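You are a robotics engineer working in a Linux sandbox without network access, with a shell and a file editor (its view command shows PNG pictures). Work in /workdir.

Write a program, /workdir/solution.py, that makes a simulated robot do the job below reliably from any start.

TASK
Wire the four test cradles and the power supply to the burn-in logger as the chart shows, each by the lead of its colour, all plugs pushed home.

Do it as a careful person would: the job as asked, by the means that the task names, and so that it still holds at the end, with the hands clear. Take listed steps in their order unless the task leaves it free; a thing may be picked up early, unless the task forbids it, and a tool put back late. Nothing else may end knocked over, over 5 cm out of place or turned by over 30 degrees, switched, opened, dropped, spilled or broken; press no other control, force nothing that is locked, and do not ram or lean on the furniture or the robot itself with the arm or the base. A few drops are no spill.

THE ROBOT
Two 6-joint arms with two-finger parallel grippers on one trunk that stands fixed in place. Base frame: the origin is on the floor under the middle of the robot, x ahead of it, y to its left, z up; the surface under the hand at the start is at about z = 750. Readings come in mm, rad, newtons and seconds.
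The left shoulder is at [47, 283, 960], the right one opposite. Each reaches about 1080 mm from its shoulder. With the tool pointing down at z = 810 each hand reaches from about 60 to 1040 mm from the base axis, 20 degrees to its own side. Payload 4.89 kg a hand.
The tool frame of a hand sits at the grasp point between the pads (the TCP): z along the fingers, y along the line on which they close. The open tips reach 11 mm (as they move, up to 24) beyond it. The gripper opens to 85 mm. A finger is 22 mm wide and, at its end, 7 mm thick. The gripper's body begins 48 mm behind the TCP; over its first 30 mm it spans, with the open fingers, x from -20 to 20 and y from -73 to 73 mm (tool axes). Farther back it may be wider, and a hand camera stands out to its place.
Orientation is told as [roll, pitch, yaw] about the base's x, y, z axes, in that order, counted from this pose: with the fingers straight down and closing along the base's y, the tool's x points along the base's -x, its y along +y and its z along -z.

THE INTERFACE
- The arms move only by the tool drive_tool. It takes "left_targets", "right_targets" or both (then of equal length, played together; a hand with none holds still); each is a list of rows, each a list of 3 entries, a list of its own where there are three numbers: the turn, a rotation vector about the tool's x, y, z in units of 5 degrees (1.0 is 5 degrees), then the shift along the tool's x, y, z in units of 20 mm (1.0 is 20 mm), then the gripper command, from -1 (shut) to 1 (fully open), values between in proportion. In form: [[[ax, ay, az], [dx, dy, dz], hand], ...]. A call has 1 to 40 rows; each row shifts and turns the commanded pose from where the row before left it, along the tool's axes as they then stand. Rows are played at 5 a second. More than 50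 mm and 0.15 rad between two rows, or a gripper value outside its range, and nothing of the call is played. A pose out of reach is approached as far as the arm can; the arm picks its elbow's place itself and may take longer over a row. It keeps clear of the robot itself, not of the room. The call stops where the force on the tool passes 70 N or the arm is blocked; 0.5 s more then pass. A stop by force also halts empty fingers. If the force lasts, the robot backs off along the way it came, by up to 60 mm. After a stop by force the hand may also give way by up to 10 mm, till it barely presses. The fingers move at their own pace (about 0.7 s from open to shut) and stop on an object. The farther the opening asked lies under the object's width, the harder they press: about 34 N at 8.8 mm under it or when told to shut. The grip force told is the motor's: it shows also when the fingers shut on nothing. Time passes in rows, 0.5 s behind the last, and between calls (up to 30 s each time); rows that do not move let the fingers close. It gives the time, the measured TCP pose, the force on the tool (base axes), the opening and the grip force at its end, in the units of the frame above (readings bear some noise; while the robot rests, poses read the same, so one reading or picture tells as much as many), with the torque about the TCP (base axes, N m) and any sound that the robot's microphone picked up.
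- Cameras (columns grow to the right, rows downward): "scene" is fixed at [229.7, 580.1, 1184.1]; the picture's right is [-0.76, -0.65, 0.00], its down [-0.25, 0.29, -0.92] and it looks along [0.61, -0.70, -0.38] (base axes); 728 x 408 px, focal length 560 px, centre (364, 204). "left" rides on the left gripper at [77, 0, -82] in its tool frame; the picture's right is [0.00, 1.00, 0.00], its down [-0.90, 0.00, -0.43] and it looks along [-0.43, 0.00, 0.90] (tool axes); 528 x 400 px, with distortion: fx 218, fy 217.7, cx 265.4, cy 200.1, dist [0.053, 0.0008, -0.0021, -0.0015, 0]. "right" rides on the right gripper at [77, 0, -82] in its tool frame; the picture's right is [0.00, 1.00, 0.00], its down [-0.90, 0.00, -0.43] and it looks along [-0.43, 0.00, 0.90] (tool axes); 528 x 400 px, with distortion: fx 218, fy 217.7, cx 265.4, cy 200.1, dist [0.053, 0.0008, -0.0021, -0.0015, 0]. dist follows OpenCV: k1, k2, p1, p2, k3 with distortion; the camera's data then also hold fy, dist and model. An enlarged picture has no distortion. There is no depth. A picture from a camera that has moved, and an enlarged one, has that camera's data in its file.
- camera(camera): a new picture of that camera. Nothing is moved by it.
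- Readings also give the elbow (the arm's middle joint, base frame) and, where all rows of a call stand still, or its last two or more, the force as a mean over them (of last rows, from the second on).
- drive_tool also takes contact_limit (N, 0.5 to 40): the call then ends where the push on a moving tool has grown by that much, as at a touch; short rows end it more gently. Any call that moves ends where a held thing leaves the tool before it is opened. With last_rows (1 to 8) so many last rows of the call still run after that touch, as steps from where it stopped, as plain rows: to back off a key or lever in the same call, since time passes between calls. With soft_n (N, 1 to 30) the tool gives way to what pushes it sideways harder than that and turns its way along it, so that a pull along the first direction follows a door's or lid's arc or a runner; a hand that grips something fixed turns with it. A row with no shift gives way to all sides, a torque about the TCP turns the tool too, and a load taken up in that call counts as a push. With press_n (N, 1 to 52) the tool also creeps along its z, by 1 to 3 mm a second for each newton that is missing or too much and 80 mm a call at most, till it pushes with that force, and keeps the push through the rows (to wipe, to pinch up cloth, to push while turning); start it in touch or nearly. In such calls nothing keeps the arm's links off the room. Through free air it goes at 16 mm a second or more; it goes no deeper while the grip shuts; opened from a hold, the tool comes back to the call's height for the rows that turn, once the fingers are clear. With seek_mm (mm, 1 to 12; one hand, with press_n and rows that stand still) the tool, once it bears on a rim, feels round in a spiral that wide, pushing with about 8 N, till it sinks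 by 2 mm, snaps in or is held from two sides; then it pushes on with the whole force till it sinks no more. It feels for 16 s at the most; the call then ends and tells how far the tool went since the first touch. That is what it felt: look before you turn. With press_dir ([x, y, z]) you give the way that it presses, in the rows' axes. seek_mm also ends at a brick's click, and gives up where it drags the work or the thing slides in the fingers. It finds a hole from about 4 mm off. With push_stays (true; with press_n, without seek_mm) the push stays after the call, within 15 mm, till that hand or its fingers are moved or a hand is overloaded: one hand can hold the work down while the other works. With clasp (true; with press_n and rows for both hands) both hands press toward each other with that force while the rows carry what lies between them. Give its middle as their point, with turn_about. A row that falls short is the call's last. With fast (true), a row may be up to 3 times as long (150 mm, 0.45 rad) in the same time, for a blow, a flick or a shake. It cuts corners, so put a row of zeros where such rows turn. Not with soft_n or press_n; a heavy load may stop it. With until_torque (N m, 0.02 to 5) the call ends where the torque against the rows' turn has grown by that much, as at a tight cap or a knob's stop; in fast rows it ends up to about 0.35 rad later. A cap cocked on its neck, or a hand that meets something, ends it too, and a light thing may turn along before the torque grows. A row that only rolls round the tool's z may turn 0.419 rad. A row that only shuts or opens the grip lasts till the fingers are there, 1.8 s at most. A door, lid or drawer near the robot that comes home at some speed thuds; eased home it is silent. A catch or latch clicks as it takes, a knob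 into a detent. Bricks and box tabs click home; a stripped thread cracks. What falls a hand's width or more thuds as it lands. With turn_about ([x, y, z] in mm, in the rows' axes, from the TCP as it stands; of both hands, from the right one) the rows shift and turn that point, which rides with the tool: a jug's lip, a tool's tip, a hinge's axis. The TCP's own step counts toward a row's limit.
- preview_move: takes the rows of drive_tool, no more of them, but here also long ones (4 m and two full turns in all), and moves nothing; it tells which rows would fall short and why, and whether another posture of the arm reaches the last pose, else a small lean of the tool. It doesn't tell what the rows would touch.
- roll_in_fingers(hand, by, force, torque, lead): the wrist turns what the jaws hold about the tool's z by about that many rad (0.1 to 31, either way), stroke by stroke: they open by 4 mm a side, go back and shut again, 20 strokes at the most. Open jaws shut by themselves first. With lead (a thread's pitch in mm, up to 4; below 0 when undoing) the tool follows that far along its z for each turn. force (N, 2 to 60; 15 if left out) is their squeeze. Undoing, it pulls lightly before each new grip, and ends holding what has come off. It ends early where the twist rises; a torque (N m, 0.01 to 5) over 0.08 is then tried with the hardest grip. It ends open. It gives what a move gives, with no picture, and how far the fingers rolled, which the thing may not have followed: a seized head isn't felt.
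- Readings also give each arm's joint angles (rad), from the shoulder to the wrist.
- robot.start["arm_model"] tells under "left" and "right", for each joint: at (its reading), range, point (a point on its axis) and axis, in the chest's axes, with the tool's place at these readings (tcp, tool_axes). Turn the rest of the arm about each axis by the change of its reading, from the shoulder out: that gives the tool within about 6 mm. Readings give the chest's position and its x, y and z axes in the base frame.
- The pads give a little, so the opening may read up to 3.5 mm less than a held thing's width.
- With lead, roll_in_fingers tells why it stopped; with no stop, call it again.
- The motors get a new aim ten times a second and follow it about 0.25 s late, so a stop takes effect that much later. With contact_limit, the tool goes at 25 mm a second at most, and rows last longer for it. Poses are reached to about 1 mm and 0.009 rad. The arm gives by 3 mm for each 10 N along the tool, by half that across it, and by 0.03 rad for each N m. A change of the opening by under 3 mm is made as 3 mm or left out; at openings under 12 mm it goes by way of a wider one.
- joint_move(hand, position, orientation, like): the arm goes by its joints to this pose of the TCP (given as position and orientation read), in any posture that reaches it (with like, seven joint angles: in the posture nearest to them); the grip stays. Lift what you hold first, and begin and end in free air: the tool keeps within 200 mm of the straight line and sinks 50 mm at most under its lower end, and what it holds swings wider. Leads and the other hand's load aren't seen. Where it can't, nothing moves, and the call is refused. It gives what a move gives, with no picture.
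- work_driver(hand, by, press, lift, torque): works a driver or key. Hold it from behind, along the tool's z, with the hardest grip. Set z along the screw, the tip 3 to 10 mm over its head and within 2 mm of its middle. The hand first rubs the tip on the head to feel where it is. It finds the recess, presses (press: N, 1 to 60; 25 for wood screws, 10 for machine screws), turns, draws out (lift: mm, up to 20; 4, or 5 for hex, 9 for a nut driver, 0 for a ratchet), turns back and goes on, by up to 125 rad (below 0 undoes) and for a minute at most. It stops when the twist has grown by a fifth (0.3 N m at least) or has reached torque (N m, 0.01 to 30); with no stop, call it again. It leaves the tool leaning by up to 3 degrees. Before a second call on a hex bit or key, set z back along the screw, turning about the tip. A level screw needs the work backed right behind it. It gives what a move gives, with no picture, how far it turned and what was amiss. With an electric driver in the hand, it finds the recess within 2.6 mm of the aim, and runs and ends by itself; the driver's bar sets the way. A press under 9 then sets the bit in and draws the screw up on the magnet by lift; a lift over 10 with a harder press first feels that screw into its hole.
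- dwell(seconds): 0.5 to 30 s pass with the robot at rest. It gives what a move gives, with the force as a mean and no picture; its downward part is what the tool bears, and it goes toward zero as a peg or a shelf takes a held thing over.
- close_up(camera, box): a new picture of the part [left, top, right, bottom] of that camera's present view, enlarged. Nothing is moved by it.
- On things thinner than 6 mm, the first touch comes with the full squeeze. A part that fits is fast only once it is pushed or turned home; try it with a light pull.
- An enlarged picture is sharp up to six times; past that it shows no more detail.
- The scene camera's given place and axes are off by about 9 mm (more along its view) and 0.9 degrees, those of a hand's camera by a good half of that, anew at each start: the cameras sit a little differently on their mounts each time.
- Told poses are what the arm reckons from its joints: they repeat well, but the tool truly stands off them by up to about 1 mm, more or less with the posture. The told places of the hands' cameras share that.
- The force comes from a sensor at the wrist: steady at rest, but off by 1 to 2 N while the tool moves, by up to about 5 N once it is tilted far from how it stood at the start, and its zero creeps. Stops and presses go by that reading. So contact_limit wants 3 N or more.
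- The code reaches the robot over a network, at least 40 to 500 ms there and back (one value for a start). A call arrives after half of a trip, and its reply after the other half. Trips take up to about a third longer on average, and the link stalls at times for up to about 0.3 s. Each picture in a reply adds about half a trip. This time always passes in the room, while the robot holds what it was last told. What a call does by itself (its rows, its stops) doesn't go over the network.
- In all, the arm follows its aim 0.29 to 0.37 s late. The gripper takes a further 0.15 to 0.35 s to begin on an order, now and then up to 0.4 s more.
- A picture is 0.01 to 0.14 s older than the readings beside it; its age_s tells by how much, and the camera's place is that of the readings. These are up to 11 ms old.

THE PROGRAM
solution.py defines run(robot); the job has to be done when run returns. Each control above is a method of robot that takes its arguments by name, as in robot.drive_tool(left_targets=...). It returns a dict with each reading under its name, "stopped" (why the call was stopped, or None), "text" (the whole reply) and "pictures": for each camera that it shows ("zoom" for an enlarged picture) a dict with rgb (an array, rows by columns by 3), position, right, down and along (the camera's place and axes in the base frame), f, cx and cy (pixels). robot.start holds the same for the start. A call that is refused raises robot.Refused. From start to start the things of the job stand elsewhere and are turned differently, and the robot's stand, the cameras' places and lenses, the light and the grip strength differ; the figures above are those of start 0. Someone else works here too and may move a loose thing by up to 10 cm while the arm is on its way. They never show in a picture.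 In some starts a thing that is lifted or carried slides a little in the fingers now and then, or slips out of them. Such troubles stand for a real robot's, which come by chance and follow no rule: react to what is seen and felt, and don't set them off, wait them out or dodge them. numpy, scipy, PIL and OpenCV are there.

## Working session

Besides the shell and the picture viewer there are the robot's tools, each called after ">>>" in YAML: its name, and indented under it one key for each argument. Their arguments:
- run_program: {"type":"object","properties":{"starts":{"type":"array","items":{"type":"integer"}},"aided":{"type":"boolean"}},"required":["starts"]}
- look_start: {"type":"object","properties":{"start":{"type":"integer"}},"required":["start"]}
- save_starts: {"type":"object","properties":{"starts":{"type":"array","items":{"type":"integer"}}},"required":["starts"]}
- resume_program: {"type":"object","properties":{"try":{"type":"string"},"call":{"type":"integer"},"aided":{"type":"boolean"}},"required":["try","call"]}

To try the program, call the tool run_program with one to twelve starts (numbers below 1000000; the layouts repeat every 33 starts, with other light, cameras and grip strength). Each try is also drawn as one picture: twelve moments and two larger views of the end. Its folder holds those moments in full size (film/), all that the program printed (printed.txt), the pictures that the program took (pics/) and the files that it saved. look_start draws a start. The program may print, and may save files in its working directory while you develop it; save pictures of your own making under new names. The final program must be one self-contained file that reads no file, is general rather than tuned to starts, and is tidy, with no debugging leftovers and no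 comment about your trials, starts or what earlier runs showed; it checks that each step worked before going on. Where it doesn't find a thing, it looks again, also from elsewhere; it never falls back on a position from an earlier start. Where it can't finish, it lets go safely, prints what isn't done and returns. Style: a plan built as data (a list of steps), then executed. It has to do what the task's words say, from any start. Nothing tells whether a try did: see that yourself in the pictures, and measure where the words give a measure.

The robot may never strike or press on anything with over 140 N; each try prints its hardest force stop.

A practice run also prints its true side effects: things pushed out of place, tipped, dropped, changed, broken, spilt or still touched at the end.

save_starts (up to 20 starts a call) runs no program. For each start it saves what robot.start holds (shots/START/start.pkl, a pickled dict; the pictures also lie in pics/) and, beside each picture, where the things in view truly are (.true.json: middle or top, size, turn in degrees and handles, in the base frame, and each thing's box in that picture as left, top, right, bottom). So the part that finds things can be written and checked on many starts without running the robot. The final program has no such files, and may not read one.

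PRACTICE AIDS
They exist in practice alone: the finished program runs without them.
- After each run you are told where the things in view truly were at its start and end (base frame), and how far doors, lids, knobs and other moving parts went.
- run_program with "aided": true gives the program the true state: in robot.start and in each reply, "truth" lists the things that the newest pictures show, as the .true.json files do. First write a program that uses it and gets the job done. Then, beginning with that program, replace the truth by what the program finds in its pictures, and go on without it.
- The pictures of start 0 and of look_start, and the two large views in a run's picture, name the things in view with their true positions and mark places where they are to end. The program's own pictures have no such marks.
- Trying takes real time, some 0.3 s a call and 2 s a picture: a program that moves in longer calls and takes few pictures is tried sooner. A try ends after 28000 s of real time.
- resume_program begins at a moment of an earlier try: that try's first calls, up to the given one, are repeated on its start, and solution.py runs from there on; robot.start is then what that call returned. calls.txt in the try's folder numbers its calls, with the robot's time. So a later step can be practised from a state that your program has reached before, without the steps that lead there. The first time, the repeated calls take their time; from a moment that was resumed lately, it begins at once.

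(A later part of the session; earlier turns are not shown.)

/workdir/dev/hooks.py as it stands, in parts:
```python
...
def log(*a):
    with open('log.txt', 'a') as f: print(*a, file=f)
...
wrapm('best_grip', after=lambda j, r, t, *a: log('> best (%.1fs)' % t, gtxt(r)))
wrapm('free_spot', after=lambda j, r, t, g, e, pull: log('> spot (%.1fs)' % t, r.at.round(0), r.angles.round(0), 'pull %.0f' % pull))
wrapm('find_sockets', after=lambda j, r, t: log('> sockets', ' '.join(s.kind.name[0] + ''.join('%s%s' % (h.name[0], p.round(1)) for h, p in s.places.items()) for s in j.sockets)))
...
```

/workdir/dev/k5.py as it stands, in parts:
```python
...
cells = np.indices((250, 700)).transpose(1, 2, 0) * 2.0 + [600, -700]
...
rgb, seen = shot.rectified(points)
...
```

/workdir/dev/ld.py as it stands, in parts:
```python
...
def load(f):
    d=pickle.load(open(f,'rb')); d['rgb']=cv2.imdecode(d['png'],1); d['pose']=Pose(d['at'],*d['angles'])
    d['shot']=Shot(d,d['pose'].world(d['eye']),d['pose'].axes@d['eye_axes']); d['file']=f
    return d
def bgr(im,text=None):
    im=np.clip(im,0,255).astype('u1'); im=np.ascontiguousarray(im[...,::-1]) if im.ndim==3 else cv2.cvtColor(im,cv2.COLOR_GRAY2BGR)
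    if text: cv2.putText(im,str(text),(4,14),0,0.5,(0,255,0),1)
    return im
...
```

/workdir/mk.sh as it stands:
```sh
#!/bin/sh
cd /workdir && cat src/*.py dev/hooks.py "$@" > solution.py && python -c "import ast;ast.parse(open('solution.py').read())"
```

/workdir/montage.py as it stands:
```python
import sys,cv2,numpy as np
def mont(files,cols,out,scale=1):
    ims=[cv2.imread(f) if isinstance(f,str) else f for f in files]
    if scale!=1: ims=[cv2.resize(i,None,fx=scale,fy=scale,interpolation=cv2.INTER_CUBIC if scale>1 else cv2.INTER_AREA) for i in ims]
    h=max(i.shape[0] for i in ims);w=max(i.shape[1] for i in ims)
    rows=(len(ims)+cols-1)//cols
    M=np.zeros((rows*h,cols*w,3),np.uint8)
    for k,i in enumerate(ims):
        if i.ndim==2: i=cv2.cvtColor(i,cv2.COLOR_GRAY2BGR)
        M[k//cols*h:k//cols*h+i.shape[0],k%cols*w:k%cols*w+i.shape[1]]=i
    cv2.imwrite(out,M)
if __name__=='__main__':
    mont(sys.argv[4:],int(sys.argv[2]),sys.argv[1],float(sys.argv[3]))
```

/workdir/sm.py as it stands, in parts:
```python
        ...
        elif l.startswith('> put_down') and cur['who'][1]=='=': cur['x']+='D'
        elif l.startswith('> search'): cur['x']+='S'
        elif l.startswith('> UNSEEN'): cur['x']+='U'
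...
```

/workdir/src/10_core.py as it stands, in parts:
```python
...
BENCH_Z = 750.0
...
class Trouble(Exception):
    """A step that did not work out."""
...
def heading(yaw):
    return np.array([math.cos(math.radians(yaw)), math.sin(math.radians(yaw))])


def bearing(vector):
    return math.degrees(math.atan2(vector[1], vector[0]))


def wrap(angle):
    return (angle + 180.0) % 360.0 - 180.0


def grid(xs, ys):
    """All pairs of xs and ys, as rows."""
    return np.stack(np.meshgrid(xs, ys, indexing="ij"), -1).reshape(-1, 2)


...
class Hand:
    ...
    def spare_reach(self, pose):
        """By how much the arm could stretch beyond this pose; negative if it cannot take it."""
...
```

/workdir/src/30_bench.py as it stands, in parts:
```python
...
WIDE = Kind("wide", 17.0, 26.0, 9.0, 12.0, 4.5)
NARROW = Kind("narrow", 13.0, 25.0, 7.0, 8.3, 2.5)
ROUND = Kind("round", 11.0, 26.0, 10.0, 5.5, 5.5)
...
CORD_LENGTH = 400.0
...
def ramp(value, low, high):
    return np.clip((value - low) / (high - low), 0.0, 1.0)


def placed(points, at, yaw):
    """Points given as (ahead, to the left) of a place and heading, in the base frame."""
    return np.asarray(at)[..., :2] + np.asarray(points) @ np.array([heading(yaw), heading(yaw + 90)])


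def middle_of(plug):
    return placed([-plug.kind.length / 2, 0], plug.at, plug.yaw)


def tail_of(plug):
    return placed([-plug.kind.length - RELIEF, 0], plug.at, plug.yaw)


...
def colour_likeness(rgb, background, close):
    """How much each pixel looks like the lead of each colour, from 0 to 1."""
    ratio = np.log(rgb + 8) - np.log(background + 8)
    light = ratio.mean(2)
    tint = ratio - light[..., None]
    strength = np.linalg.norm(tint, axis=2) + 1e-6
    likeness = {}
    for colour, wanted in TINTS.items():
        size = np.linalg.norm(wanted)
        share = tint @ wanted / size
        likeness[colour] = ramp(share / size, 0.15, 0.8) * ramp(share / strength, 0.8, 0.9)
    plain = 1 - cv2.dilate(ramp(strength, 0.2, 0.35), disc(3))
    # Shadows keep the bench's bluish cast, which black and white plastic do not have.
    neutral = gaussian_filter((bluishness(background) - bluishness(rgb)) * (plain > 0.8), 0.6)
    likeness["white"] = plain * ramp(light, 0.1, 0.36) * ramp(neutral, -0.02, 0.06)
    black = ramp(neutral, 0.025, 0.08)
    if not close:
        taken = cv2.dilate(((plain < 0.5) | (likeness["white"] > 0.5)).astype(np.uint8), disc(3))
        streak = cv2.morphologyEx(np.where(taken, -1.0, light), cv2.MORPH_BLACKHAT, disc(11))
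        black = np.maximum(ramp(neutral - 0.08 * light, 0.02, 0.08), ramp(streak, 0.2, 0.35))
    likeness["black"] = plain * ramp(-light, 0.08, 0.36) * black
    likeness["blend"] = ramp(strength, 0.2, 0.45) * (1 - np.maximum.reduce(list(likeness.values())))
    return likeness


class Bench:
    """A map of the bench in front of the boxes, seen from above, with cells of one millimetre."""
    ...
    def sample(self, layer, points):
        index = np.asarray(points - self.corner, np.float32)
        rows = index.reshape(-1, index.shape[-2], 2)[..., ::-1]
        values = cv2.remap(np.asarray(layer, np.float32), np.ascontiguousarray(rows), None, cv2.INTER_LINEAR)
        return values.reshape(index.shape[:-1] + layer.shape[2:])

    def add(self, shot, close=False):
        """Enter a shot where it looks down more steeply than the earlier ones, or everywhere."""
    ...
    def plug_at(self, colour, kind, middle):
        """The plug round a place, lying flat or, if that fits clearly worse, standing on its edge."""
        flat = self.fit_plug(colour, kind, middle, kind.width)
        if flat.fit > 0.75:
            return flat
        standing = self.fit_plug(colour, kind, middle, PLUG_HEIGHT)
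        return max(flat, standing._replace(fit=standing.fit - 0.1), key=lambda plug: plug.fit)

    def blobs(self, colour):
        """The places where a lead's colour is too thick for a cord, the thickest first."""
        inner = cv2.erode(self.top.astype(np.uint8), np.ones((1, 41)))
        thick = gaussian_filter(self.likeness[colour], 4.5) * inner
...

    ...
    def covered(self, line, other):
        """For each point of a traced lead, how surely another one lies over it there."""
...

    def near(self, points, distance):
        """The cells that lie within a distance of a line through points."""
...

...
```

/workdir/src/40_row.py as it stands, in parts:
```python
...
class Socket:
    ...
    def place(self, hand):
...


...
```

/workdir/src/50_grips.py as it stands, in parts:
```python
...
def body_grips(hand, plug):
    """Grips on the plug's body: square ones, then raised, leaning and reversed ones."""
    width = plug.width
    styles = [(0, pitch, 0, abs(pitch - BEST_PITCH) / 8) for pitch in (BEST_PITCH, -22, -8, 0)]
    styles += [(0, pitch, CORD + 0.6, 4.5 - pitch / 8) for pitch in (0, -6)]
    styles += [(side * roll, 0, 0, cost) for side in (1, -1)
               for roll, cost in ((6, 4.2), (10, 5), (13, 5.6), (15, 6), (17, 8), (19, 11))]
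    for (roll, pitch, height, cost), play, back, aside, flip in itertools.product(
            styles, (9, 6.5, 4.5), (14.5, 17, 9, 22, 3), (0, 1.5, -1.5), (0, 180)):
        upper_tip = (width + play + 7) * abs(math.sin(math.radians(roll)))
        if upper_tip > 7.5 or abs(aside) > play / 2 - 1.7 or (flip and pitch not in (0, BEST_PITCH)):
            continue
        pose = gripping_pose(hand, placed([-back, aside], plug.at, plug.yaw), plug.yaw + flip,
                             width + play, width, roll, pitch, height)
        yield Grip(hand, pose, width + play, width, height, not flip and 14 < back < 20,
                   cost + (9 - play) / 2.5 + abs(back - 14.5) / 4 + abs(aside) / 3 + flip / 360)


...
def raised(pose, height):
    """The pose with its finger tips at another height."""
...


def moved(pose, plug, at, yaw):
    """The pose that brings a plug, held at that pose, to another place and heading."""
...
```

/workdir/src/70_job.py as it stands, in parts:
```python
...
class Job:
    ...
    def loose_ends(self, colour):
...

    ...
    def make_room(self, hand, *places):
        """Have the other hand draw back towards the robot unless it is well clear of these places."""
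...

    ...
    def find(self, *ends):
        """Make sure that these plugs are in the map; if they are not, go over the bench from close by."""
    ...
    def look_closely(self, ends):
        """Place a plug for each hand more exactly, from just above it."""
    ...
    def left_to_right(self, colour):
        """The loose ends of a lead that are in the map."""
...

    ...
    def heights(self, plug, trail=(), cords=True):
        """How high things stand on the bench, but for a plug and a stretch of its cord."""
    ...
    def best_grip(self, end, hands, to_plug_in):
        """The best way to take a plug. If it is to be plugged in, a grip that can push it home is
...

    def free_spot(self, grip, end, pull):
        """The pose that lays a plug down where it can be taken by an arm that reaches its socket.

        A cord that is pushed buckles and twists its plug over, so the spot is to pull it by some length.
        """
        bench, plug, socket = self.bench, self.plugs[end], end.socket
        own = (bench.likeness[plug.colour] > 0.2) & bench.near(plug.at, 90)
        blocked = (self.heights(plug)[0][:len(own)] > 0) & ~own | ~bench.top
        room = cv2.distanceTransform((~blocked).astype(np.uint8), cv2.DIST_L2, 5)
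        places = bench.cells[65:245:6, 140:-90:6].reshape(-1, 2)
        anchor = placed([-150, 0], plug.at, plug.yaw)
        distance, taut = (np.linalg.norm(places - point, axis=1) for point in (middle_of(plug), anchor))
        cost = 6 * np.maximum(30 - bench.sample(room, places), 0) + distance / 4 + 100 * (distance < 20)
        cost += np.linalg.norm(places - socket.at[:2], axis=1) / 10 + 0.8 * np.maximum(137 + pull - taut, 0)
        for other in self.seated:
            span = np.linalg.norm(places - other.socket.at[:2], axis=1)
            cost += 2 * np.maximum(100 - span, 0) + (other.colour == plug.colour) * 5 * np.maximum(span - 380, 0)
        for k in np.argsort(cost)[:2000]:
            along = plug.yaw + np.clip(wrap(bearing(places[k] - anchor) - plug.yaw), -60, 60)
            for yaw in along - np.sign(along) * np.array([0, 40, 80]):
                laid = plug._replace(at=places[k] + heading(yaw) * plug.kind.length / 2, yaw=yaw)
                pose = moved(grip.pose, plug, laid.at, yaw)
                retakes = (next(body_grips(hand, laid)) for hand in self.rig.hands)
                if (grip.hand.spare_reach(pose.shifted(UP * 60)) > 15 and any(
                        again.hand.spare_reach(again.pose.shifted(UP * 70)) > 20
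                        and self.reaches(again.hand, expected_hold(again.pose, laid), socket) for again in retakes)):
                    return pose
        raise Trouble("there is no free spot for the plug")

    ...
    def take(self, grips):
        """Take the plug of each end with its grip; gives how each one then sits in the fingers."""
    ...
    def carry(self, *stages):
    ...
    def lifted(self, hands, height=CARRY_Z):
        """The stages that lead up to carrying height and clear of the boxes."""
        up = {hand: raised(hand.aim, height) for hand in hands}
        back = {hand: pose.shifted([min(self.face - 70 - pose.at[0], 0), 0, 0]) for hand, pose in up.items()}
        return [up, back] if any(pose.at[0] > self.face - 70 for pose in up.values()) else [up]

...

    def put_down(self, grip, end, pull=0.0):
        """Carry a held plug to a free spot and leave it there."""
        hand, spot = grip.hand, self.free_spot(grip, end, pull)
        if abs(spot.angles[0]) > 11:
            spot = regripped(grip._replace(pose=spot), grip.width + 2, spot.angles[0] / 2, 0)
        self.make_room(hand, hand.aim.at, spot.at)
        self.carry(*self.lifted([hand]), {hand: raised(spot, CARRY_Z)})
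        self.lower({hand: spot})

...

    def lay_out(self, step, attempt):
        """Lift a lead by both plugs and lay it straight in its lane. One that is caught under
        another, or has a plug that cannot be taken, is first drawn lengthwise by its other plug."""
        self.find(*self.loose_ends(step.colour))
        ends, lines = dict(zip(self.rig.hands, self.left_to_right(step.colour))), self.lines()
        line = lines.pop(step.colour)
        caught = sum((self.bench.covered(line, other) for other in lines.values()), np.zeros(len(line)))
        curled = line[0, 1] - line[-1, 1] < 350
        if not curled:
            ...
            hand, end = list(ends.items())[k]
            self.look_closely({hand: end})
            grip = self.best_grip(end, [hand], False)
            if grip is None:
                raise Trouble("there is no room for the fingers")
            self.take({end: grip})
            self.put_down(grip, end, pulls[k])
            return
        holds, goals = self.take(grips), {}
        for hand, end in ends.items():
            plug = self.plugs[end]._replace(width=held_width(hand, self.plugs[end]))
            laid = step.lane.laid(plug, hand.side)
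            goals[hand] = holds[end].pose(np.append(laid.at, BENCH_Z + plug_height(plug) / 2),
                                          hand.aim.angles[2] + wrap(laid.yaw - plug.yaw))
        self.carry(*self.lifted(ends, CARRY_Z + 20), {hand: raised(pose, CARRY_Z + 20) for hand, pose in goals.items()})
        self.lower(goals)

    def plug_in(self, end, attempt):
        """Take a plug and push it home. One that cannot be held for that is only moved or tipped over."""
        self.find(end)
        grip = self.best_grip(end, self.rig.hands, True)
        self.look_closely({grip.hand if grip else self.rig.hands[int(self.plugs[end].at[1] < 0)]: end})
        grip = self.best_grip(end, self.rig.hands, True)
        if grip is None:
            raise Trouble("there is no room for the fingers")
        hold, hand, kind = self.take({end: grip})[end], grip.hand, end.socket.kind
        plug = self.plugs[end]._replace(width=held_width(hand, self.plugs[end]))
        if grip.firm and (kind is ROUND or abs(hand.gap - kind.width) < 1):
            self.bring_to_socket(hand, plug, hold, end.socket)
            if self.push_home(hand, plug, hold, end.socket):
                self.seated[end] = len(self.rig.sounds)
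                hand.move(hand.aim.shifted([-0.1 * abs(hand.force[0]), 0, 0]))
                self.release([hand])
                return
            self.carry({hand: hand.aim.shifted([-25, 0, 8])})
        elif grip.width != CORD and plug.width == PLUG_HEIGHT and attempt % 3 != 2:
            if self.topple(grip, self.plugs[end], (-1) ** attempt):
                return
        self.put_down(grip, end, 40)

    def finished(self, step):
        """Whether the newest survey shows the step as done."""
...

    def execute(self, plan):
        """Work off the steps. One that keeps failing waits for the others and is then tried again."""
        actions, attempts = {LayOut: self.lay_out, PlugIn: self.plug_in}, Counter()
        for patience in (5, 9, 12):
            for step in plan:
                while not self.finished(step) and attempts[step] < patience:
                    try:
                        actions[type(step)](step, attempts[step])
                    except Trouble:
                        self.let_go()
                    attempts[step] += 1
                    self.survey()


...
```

View /workdir/v/a.png

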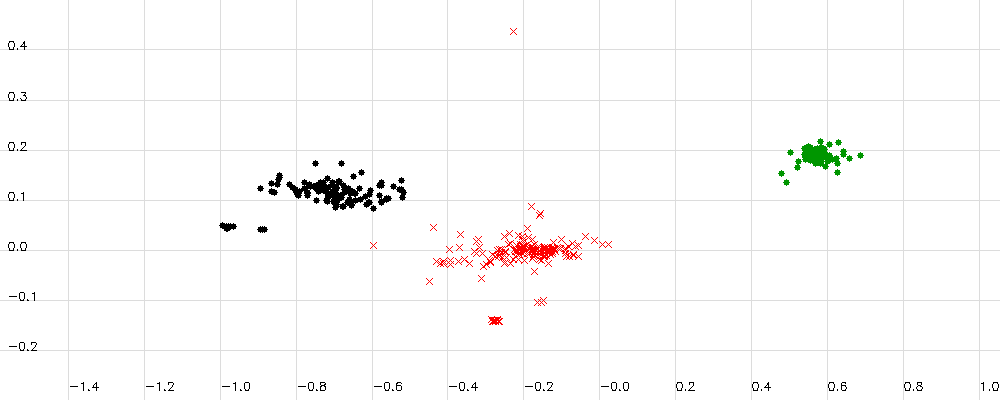

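```bash
cd /workdir && python - <<'EOF'
s=open('src/30_bench.py').read()
s=s.replace('''    likeness["white"] = plain * ramp(light, 0.1, 0.36) * ramp(neutral, -0.02, 0.06)
    black = ramp(neutral, 0.025, 0.08)
''','''    likeness["white"] = plain * ramp(light, 0.1, 0.36) * np.maximum(ramp(neutral, -0.02, 0.06), ramp(rgb.min(2), 215, 240))
    black = ramp(neutral + 0.1 * ramp(-light, 0.55, 1.0), 0.025, 0.08)
''').replace('''        black = np.maximum(ramp(neutral - 0.08 * light, 0.02, 0.08), ramp(streak, 0.2, 0.35))''','''        black = np.maximum.reduce([black, ramp(neutral - 0.08 * light, 0.02, 0.08), ramp(streak, 0.2, 0.35)])''')
open('src/30_bench.py','w').write(s)
EOF
cat dev/k1.py dev/k3.py | head -60; ls -d runs/01[3-7]_* | sed 's/runs\///' | awk -F_start '{printf "%s:%s(%d) ", $1,$2,$2%33}'
```

```text
exec(open('/workdir/dev/ld.py').read())
import re
def first_survey(run):
    fs=sorted(glob.glob(run+'/p*_survey_?.pk'),key=lambda f:int(re.search(r'/p(\d+)_',f)[1]))[:4 if int(run[5:8])>15 else 2]
    ds=[load(f) for f in fs]; mid=np.mean([d['shot'].eye for d in ds],0)
    b=Bench(mid[0]+175,mid[1])
    for d in ds: b.add(d['shot'])
    return b,ds
def trace(self, first, second):
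    ends = [placed([-plug.kind.length - RELIEF, 0], plug.at, plug.yaw) for plug in (first, second)]
    offsets = np.arange(-110.0, 110.1)
    points = (np.linspace(*ends, 134)[:, None] + np.outer(offsets, heading(bearing(ends[1] - ends[0]) + 90)))
    own = gaussian_filter(self.likeness[first.colour] + 0.35 * self.others(first.colour), 1.5)
    bend = 0.03 * (offsets[:, None] - offsets) ** 2
    total, back = -abs(offsets), []
    for gain in self.sample(own, points):
        choice = total - bend
        back.append(choice.argmax(1))
        total = choice.max(1) + gain
    k, line = (total - abs(offsets)).argmax(), []
    for row, before in zip(points[::-1], back[::-1]):
        line.append(row[k]); k = before[k]
    line=gaussian_filter(np.array(line[::-1]),(2.5,0),mode='nearest')
    return np.vstack([np.linspace(first.at,line[0],12,endpoint=False)[1:],line,np.linspace(second.at,line[-1],12,endpoint=False)[:0:-1]])
def hidden(b,la,lb):
    a,c=(b.sample(b.shade,l) for l in (la,lb))
    own,other=np.median(a,0),np.median(c,0)
    share=(a-own)@(other-own)/np.sum((other-own)**2)
    near=np.linalg.norm(la[:,None]-lb,axis=2).min(1)<5
    return (ramp(share,0.3,0.9)*near).sum()
def leads(b):
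    tr={}
    for c in COLOURS:
        pl=b.find_plugs(c,[ROUND,ROUND] if c=='black' else [WIDE,NARROW])
        if len(pl)<2: print(c,'missing'); continue
        tr[c]=trace(b,*pl)
    return tr
exec(open('/workdir/dev/k1.py').read())
ims=[]
for run in sum((sorted(glob.glob('runs/'+r.replace(':','_start'))) for r in sys.argv[3:]),[]):
    b,ds=first_survey(run); tr=leads(b); out=[]
    for a,c in itertools.permutations(tr,2):
        h=hidden(b,tr[a],tr[c])
        if h>0.5: out.append('%s/%s %.1f'%(c,a,h))
    print(run[14:],int(run[14:])%33,' | '.join(out))
    ims.append(bgr((b.shade*130)[::-1,::-1][:270,int(sys.argv[2]):-int(sys.argv[2])-50],run[14:]))
mont(ims,int(sys.argv[1]),'v/a.png',1)
013:34(1) 013:36(3) 013:40(7) 013:41(8) 013:42(9) 013:43(10) 013:44(11) 013:48(15) 013:49(16) 013:52(19) 013:59(26) 013:65(32) 014:34(1) 014:36(3) 014:40(7) 014:41(8) 014:42(9) 014:43(10) 014:44(11) 014:48(15) 014:49(16) 014:52(19) 014:59(26) 014:65(32) 015:34(1) 015:36(3) 015:40(7) 015:41(8) 015:42(9) 015:43(10) 015:44(11) 015:48(15) 015:49(16) 015:52(19) 015:59(26) 015:65(32) 016:66(0) 016:68(2) 016:70(4) 016:71(5) 016:72(6) 016:75(9) 016:78(12) 016:79(13) 016:80(14) 016:83(17) 016:84(18) 016:86(20) 017:87(21) 017:88(22) 017:89(23) 017:90(24) 017:91(25) 017:92(26) 017:93(27) 017:94(28) 017:95(29) 017:96(30) 017:97(31) 
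```

```bash
cd /workdir && python dev/k3.py 2 200 015:40 015:41 015:43 015:44 016:79 015:48 015:52 017:87 017:92 017:97
```

```text
40 7 white/yellow 2.0
41 8 yellow/white 1.1
43 10 blue/red 5.0 | yellow/white 13.9
44 11 black/red 3.0 | yellow/blue 4.7 | yellow/white 2.2
79 13 blue/red 2.4 | red/yellow 5.8 | yellow/blue 4.8
48 15 white/yellow 1.4 | red/black 4.0
52 19 
87 21 yellow/blue 1.5 | white/blue 1.3 | yellow/white 2.3 | red/black 2.0
92 26 blue/red 8.9 | black/red 8.2 | red/blue 8.0 | black/blue 8.7 | red/black 4.8 | blue/black 1.8
97 31 blue/yellow 13.4 | white/yellow 2.3 | white/blue 2.0
```

View /workdir/v/a.png

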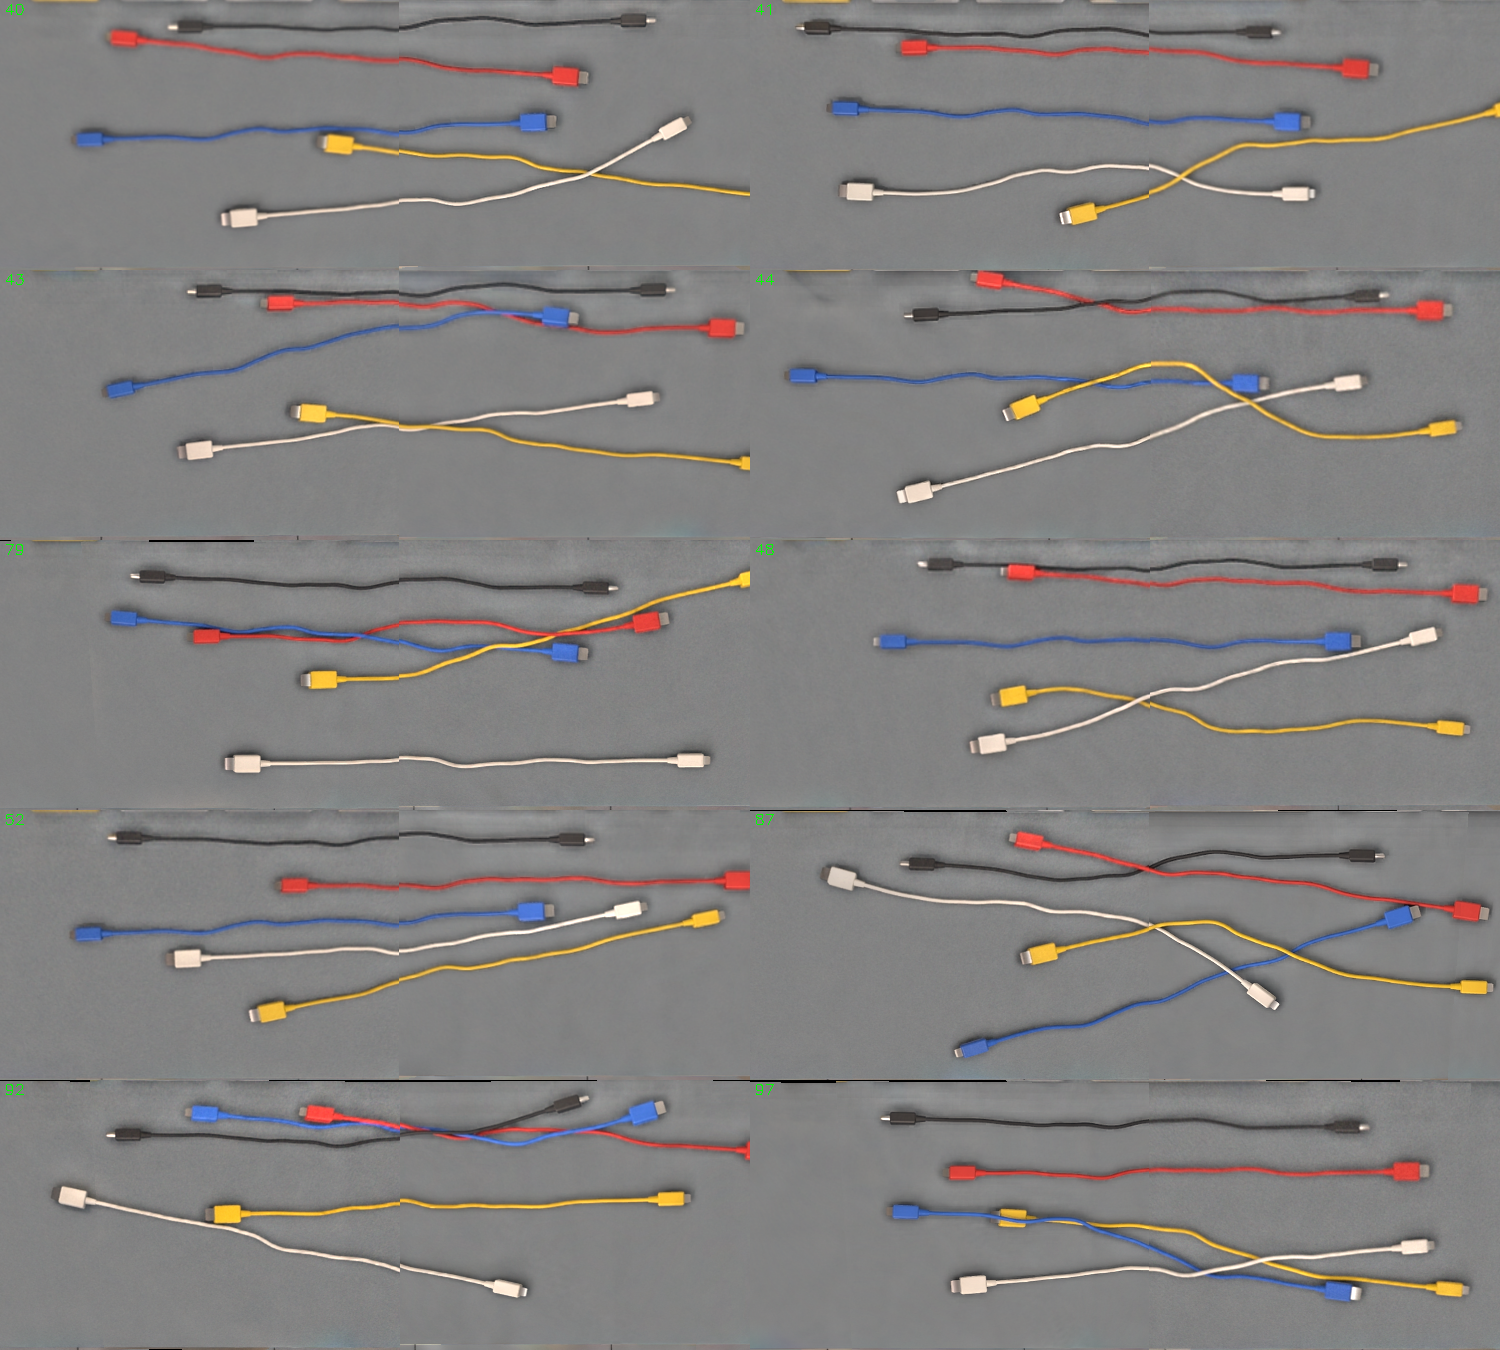

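```bash
cd /workdir && python - <<'EOF'
s=open('src/70_job.py').read()
def rep(a,b):
    global s
    assert s.count(a)==1,(s.count(a),a)
    s=s.replace(a,b)
rep('''    def free_spot(self, grip, end, pull):
        """The pose that lays a plug down where it can be taken by an arm that reaches its socket.

        A cord that is pushed buckles and twists its plug over, so the spot is to pull it by some length.
        """
        bench, plug, socket = self.bench, self.plugs[end], end.socket
        own = (bench.likeness[plug.colour] > 0.2) & bench.near(plug.at, 90)
        blocked = (self.heights(plug)[0][:len(own)] > 0) & ~own | ~bench.top
        room = cv2.distanceTransform((~blocked).astype(np.uint8), cv2.DIST_L2, 5)
        places = bench.cells[65:245:6, 140:-90:6].reshape(-1, 2)
        anchor = placed([-150, 0], plug.at, plug.yaw)
        distance, taut = (np.linalg.norm(places - point, axis=1) for point in (middle_of(plug), anchor))
        cost = 6 * np.maximum(30 - bench.sample(room, places), 0) + distance / 4 + 100 * (distance < 20)
        cost += np.linalg.norm(places - socket.at[:2], axis=1) / 10 + 0.8 * np.maximum(137 + pull - taut, 0)
''','''    def crowding(self, places, plug, moving):
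        """How badly each place would do for a plug, of whose cord some length moves with it."""
        bench = self.bench
        own = (bench.likeness[plug.colour] > 0.2) & bench.near(plug.at, moving)
        blocked = (self.heights(plug)[0][:len(own)] > 0) & ~own | ~bench.top
        room = cv2.distanceTransform((~blocked).astype(np.uint8), cv2.DIST_L2, 5)
        return 6 * np.maximum(30 - bench.sample(room, places), 0) + 2 * np.maximum(places[:, 0] - self.face + 80, 0)

    def free_spot(self, grip, end, anchor, span):
        """The pose that lays a plug down where it can be taken by an arm that reaches its socket.

        A cord that is pushed buckles and twists its plug over, so the spot keeps a span from an anchor.
        """
        plug, socket = self.plugs[end], end.socket
        places = self.bench.cells[65:245:6, 90:-90:6].reshape(-1, 2)
        distance, taut = (np.linalg.norm(places - point, axis=1) for point in (middle_of(plug), anchor))
        cost = self.crowding(places, plug, 90) + distance / 4 + 100 * (distance < 20)
        cost += np.linalg.norm(places - socket.at[:2], axis=1) / 10 + 0.8 * np.maximum(span - taut, 0)
''')
rep('''        up = {hand: raised(hand.aim, height) for hand in hands}
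''','''        up = {hand: max(raised(hand.aim, height), hand.aim, key=lambda pose: pose.at[2]) for hand in hands}
''')
rep('''    def put_down(self, grip, end, pull=0.0):
        """Carry a held plug to a free spot and leave it there."""
        hand, spot = grip.hand, self.free_spot(grip, end, pull)
''','''    def draw_out(self, grip, end, far):
        """Swing a held plug up and round, so that it pulls the far one to a free place; gives that place."""
        hand, plug, start = grip.hand, self.plugs[end], tail_of(far)
        swings, pulls = grid(np.arange(-60, 61, 10), np.arange(50, 171, 10)).T
        yaws = plug.yaw + wrap(bearing(plug.at - start) - plug.yaw) + swings
        ways = np.array([heading(yaw) for yaw in yaws])
        bodies, tails, fronts = (start + ways * (pulls + ahead)[:, None] for ahead in (-23, 0, 325))
        for k in np.argsort(self.crowding(bodies, far, CORD_LENGTH) + pulls / 4 + abs(swings) / 5):
            pose = raised(moved(grip.pose, plug, fronts[k], yaws[k]), BENCH_Z + 260)
            if fronts[k, 0] < self.face - 70 and abs(fronts[k, 1] - self.middle) < 520 and hand.spare_reach(pose) > 20:
                self.make_room(hand, hand.aim.at, pose.at)
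                self.carry(*self.lifted([hand]), {hand: pose})
                return tails[k]
        return start

    def put_down(self, grip, end, anchor, span):
        """Carry a held plug to a free spot and leave it there."""
        hand, spot = grip.hand, self.free_spot(grip, end, anchor, span)
''')
a=s.index('    def lay_out(self, step, attempt):'); b=s.index('        holds, goals = self.take(grips), {}')
s=s[:a]+'''    def drag(self, hand, end, far, pull):
        """Move a lead by one plug: lengthwise by so much or, without that, so as to free its far plug."""
        self.look_closely({hand: end})
        grip = self.best_grip(end, [hand], False)
        if grip is None:
            raise Trouble("there is no room for the fingers")
        self.take({end: grip})
        anchor = tail_of(self.plugs[far]) if pull else self.draw_out(grip, end, self.plugs[far])
        self.put_down(grip, end, anchor, CORD_LENGTH + 15 + pull)

    def lay_out(self, step, attempt):
        """Lift a lead by both plugs and lay it straight in its lane. One that is caught under
        another, is curled up or has a plug that is hard to take is first dragged by one plug."""
        self.find(*self.loose_ends(step.colour))
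        pair, lines = self.left_to_right(step.colour), self.lines()
        ends, line = dict(zip(self.rig.hands, pair)), lines.pop(step.colour)
        caught = sum((self.bench.covered(line, other) for other in lines.values()), np.zeros(len(line)))
        curled = line[0, 1] - line[-1, 1] < 350
        if not curled:
            self.look_closely(ends)
        grips = {end: self.best_grip(end, [hand], False) for hand, end in ends.items()}
        costs = np.array([grip.cost if grip else 100 for grip in grips.values()])
        awkward = costs.max() > 18 and costs.min() < costs.max() - 4
        if curled or costs.max() == 100 or (attempt % 3 != 2 and (awkward or caught.sum() > 0.8)):
            pulls = np.full(2, 30 * curled)
            if caught.sum() > 0.8 and caught.max() > 0.3:
                along = np.linspace(0, CORD_LENGTH + 70, len(line))[caught > 0.3]
                pulls = np.clip([CORD_LENGTH + 110 - along.min(), 40 + along.max()], 100, 300)
            free = 510 - np.array([1, -1]) * (line[[0, -1], 1] - self.middle)
            k = np.argmin(costs + pulls / 25 + np.maximum(np.maximum(pulls, 60) - free, 0) / 20)
            self.drag(self.rig.hands[k], pair[k], pair[1 - k], pulls[k])
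            return
'''+s[b:]
rep('''        self.put_down(grip, end, 40)
''','''        self.put_down(grip, end, placed([-150, 0], plug.at, plug.yaw), 177)
''')
rep('''        """Work off the steps. One that keeps failing waits for the others and is then tried again."""
        actions, attempts = {LayOut: self.lay_out, PlugIn: self.plug_in}, Counter()
        for patience in (5, 9, 12):
            for step in plan:
                while not self.finished(step) and attempts[step] < patience:
                    try:
                        actions[type(step)](step, attempts[step])
''','''        """Work off the steps. One that keeps failing waits for the others of its kind and is then tried again."""
        actions, attempts = {LayOut: self.lay_out, PlugIn: self.plug_in}, Counter()
        for kind, steps in itertools.groupby(plan, type):
            for patience, step in itertools.product((5, 8, 11), steps):
                while not self.finished(step) and attempts[step] < patience:
                    try:
                        actions[kind](step, attempts[step])
''')
open('src/70_job.py','w').write(s)
s=open('src/50_grips.py').read()
rep('''                   cost + (9 - play) / 2.5 + abs(back - 14.5) / 4 + abs(aside) / 3 + flip / 360)''','''                   cost + 3 * max(upper_tip - 5.8, 0) + (9 - play) / 2.5 + abs(back - 14.5) / 4 + abs(aside) / 3 + flip / 360)''')
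open('src/50_grips.py','w').write(s)
s=open('dev/hooks.py').read()
rep("lambda j, r, t, g, e, pull: log('> spot (%.1fs)' % t, r.at.round(0), r.angles.round(0), 'pull %.0f' % pull))","lambda j, r, t, g, e, a, pull: log('> spot (%.1fs)' % t, r.at.round(0), r.angles.round(0), 'anchor', a.round(0), 'span %.0f' % pull))\nwrapm('draw_out', after=lambda j, r, t, g, e, far: log('> draw_out', tail_of(far).round(0), r.round(0)))")
open('dev/hooks.py','w').write(s)
s=open('sm.py').read()
rep("        elif l.startswith('> search')","        elif l.startswith('> draw_out'): cur['x']+='O'\n        elif l.startswith('> search')")
open('sm.py','w').write(s)
EOF
./mk.sh; python -c "import solution"; python - <<'EOF'
exec(open('/workdir/dev/ld.py').read())
R=pickle.load(open('/workdir/dev/bw.pk','rb')); out=defaultdict(list)
for f,c,kn,at,yaw in R[::2]+R[-12:]:
    d=load(f); k=dict(w=WIDE,n=NARROW,r=ROUND)[kn[0]]; mid=placed([-k.length/2,0],at,yaw)
    b=Bench(855 if d.get('face',None) is None and mid[0]<850 and mid[0]>560 else d.get('face') or 905,mid[1]); b.add(d['shot'],True)
    fits=[b.plug_at(c,k,x) for x in b.blobs(c) if np.linalg.norm(x-mid)<40]
    p=max(fits,key=lambda p:p.fit,default=None)
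    out[c].append((p.fit,np.linalg.norm(p.at-at),abs(wrap(p.yaw-yaw))) if p else (0,99,99))
    if out[c][-1][0]<0.62 or out[c][-1][1]>3: print(f[5:],c,np.round(out[c][-1],2))
for c in out: print(c,np.percentile(out[c],[5,50,95],axis=0).T)
EOF
```

```text
012_start33/p154_look_closely_l.pk black [  0.69  26.84 159.  ]
012_start33/p212_look_closely_l.pk black [  0.73  25.66 158.  ]
012_start33/p271_look_closely_l.pk black [  0.69  25.83 162.  ]
013_start40/p059_look_closely_l.pk black [  0.83  27.09 165.  ]
013_start40/p114_look_closely_l.pk black [  0.66  27.06 171.5 ]
013_start40/p202_look_closely_l.pk black [  0.65  27.37 172.5 ]
013_start40/p255_look_closely_l.pk black [  0.69  26.85 172.  ]
013_start40/p291_look_closely_l.pk black [  0.64  27.38 172.  ]
013_start41/p306_look_closely_r.pk black [0.54 1.16 3.  ]
013_start48/p144_look_closely_l.pk black [ 0.42 11.19  7.  ]
013_start48/p246_look_closely_l.pk black [ 0.42 10.84  6.5 ]
013_start48/p493_look_closely_l.pk black [0.43 4.95 2.  ]
015_start41/p210_look_closely_r.pk black [ 0.77  3.58 16.  ]
black [[  0.64   0.83   0.92]
 [  0.3    1.01  26.85]
 [  0.     1.   164.1 ]]
white [[0.93 0.97 0.98]
 [0.31 0.83 1.56]
 [0.   0.5  1.  ]]
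```

```bash
cd /workdir && python - <<'EOF'
exec(open('/workdir/dev/ld.py').read())
ims=[]
for f in '012_start33/p154_look_closely_l 013_start40/p059_look_closely_l 013_start40/p114_look_closely_l 013_start48/p144_look_closely_l'.split():
    d=load('runs/'+f+'.pk'); H,W=d['rgb'].shape[:2]; ims.append(bgr(d['rgb'][::-1,::-1][H//2-110:H//2+110,W//2-150:W//2+150]*1.3,f[:16]))
mont(ims,4,'v/a.png',1)
EOF
```

```text
(no output)
```

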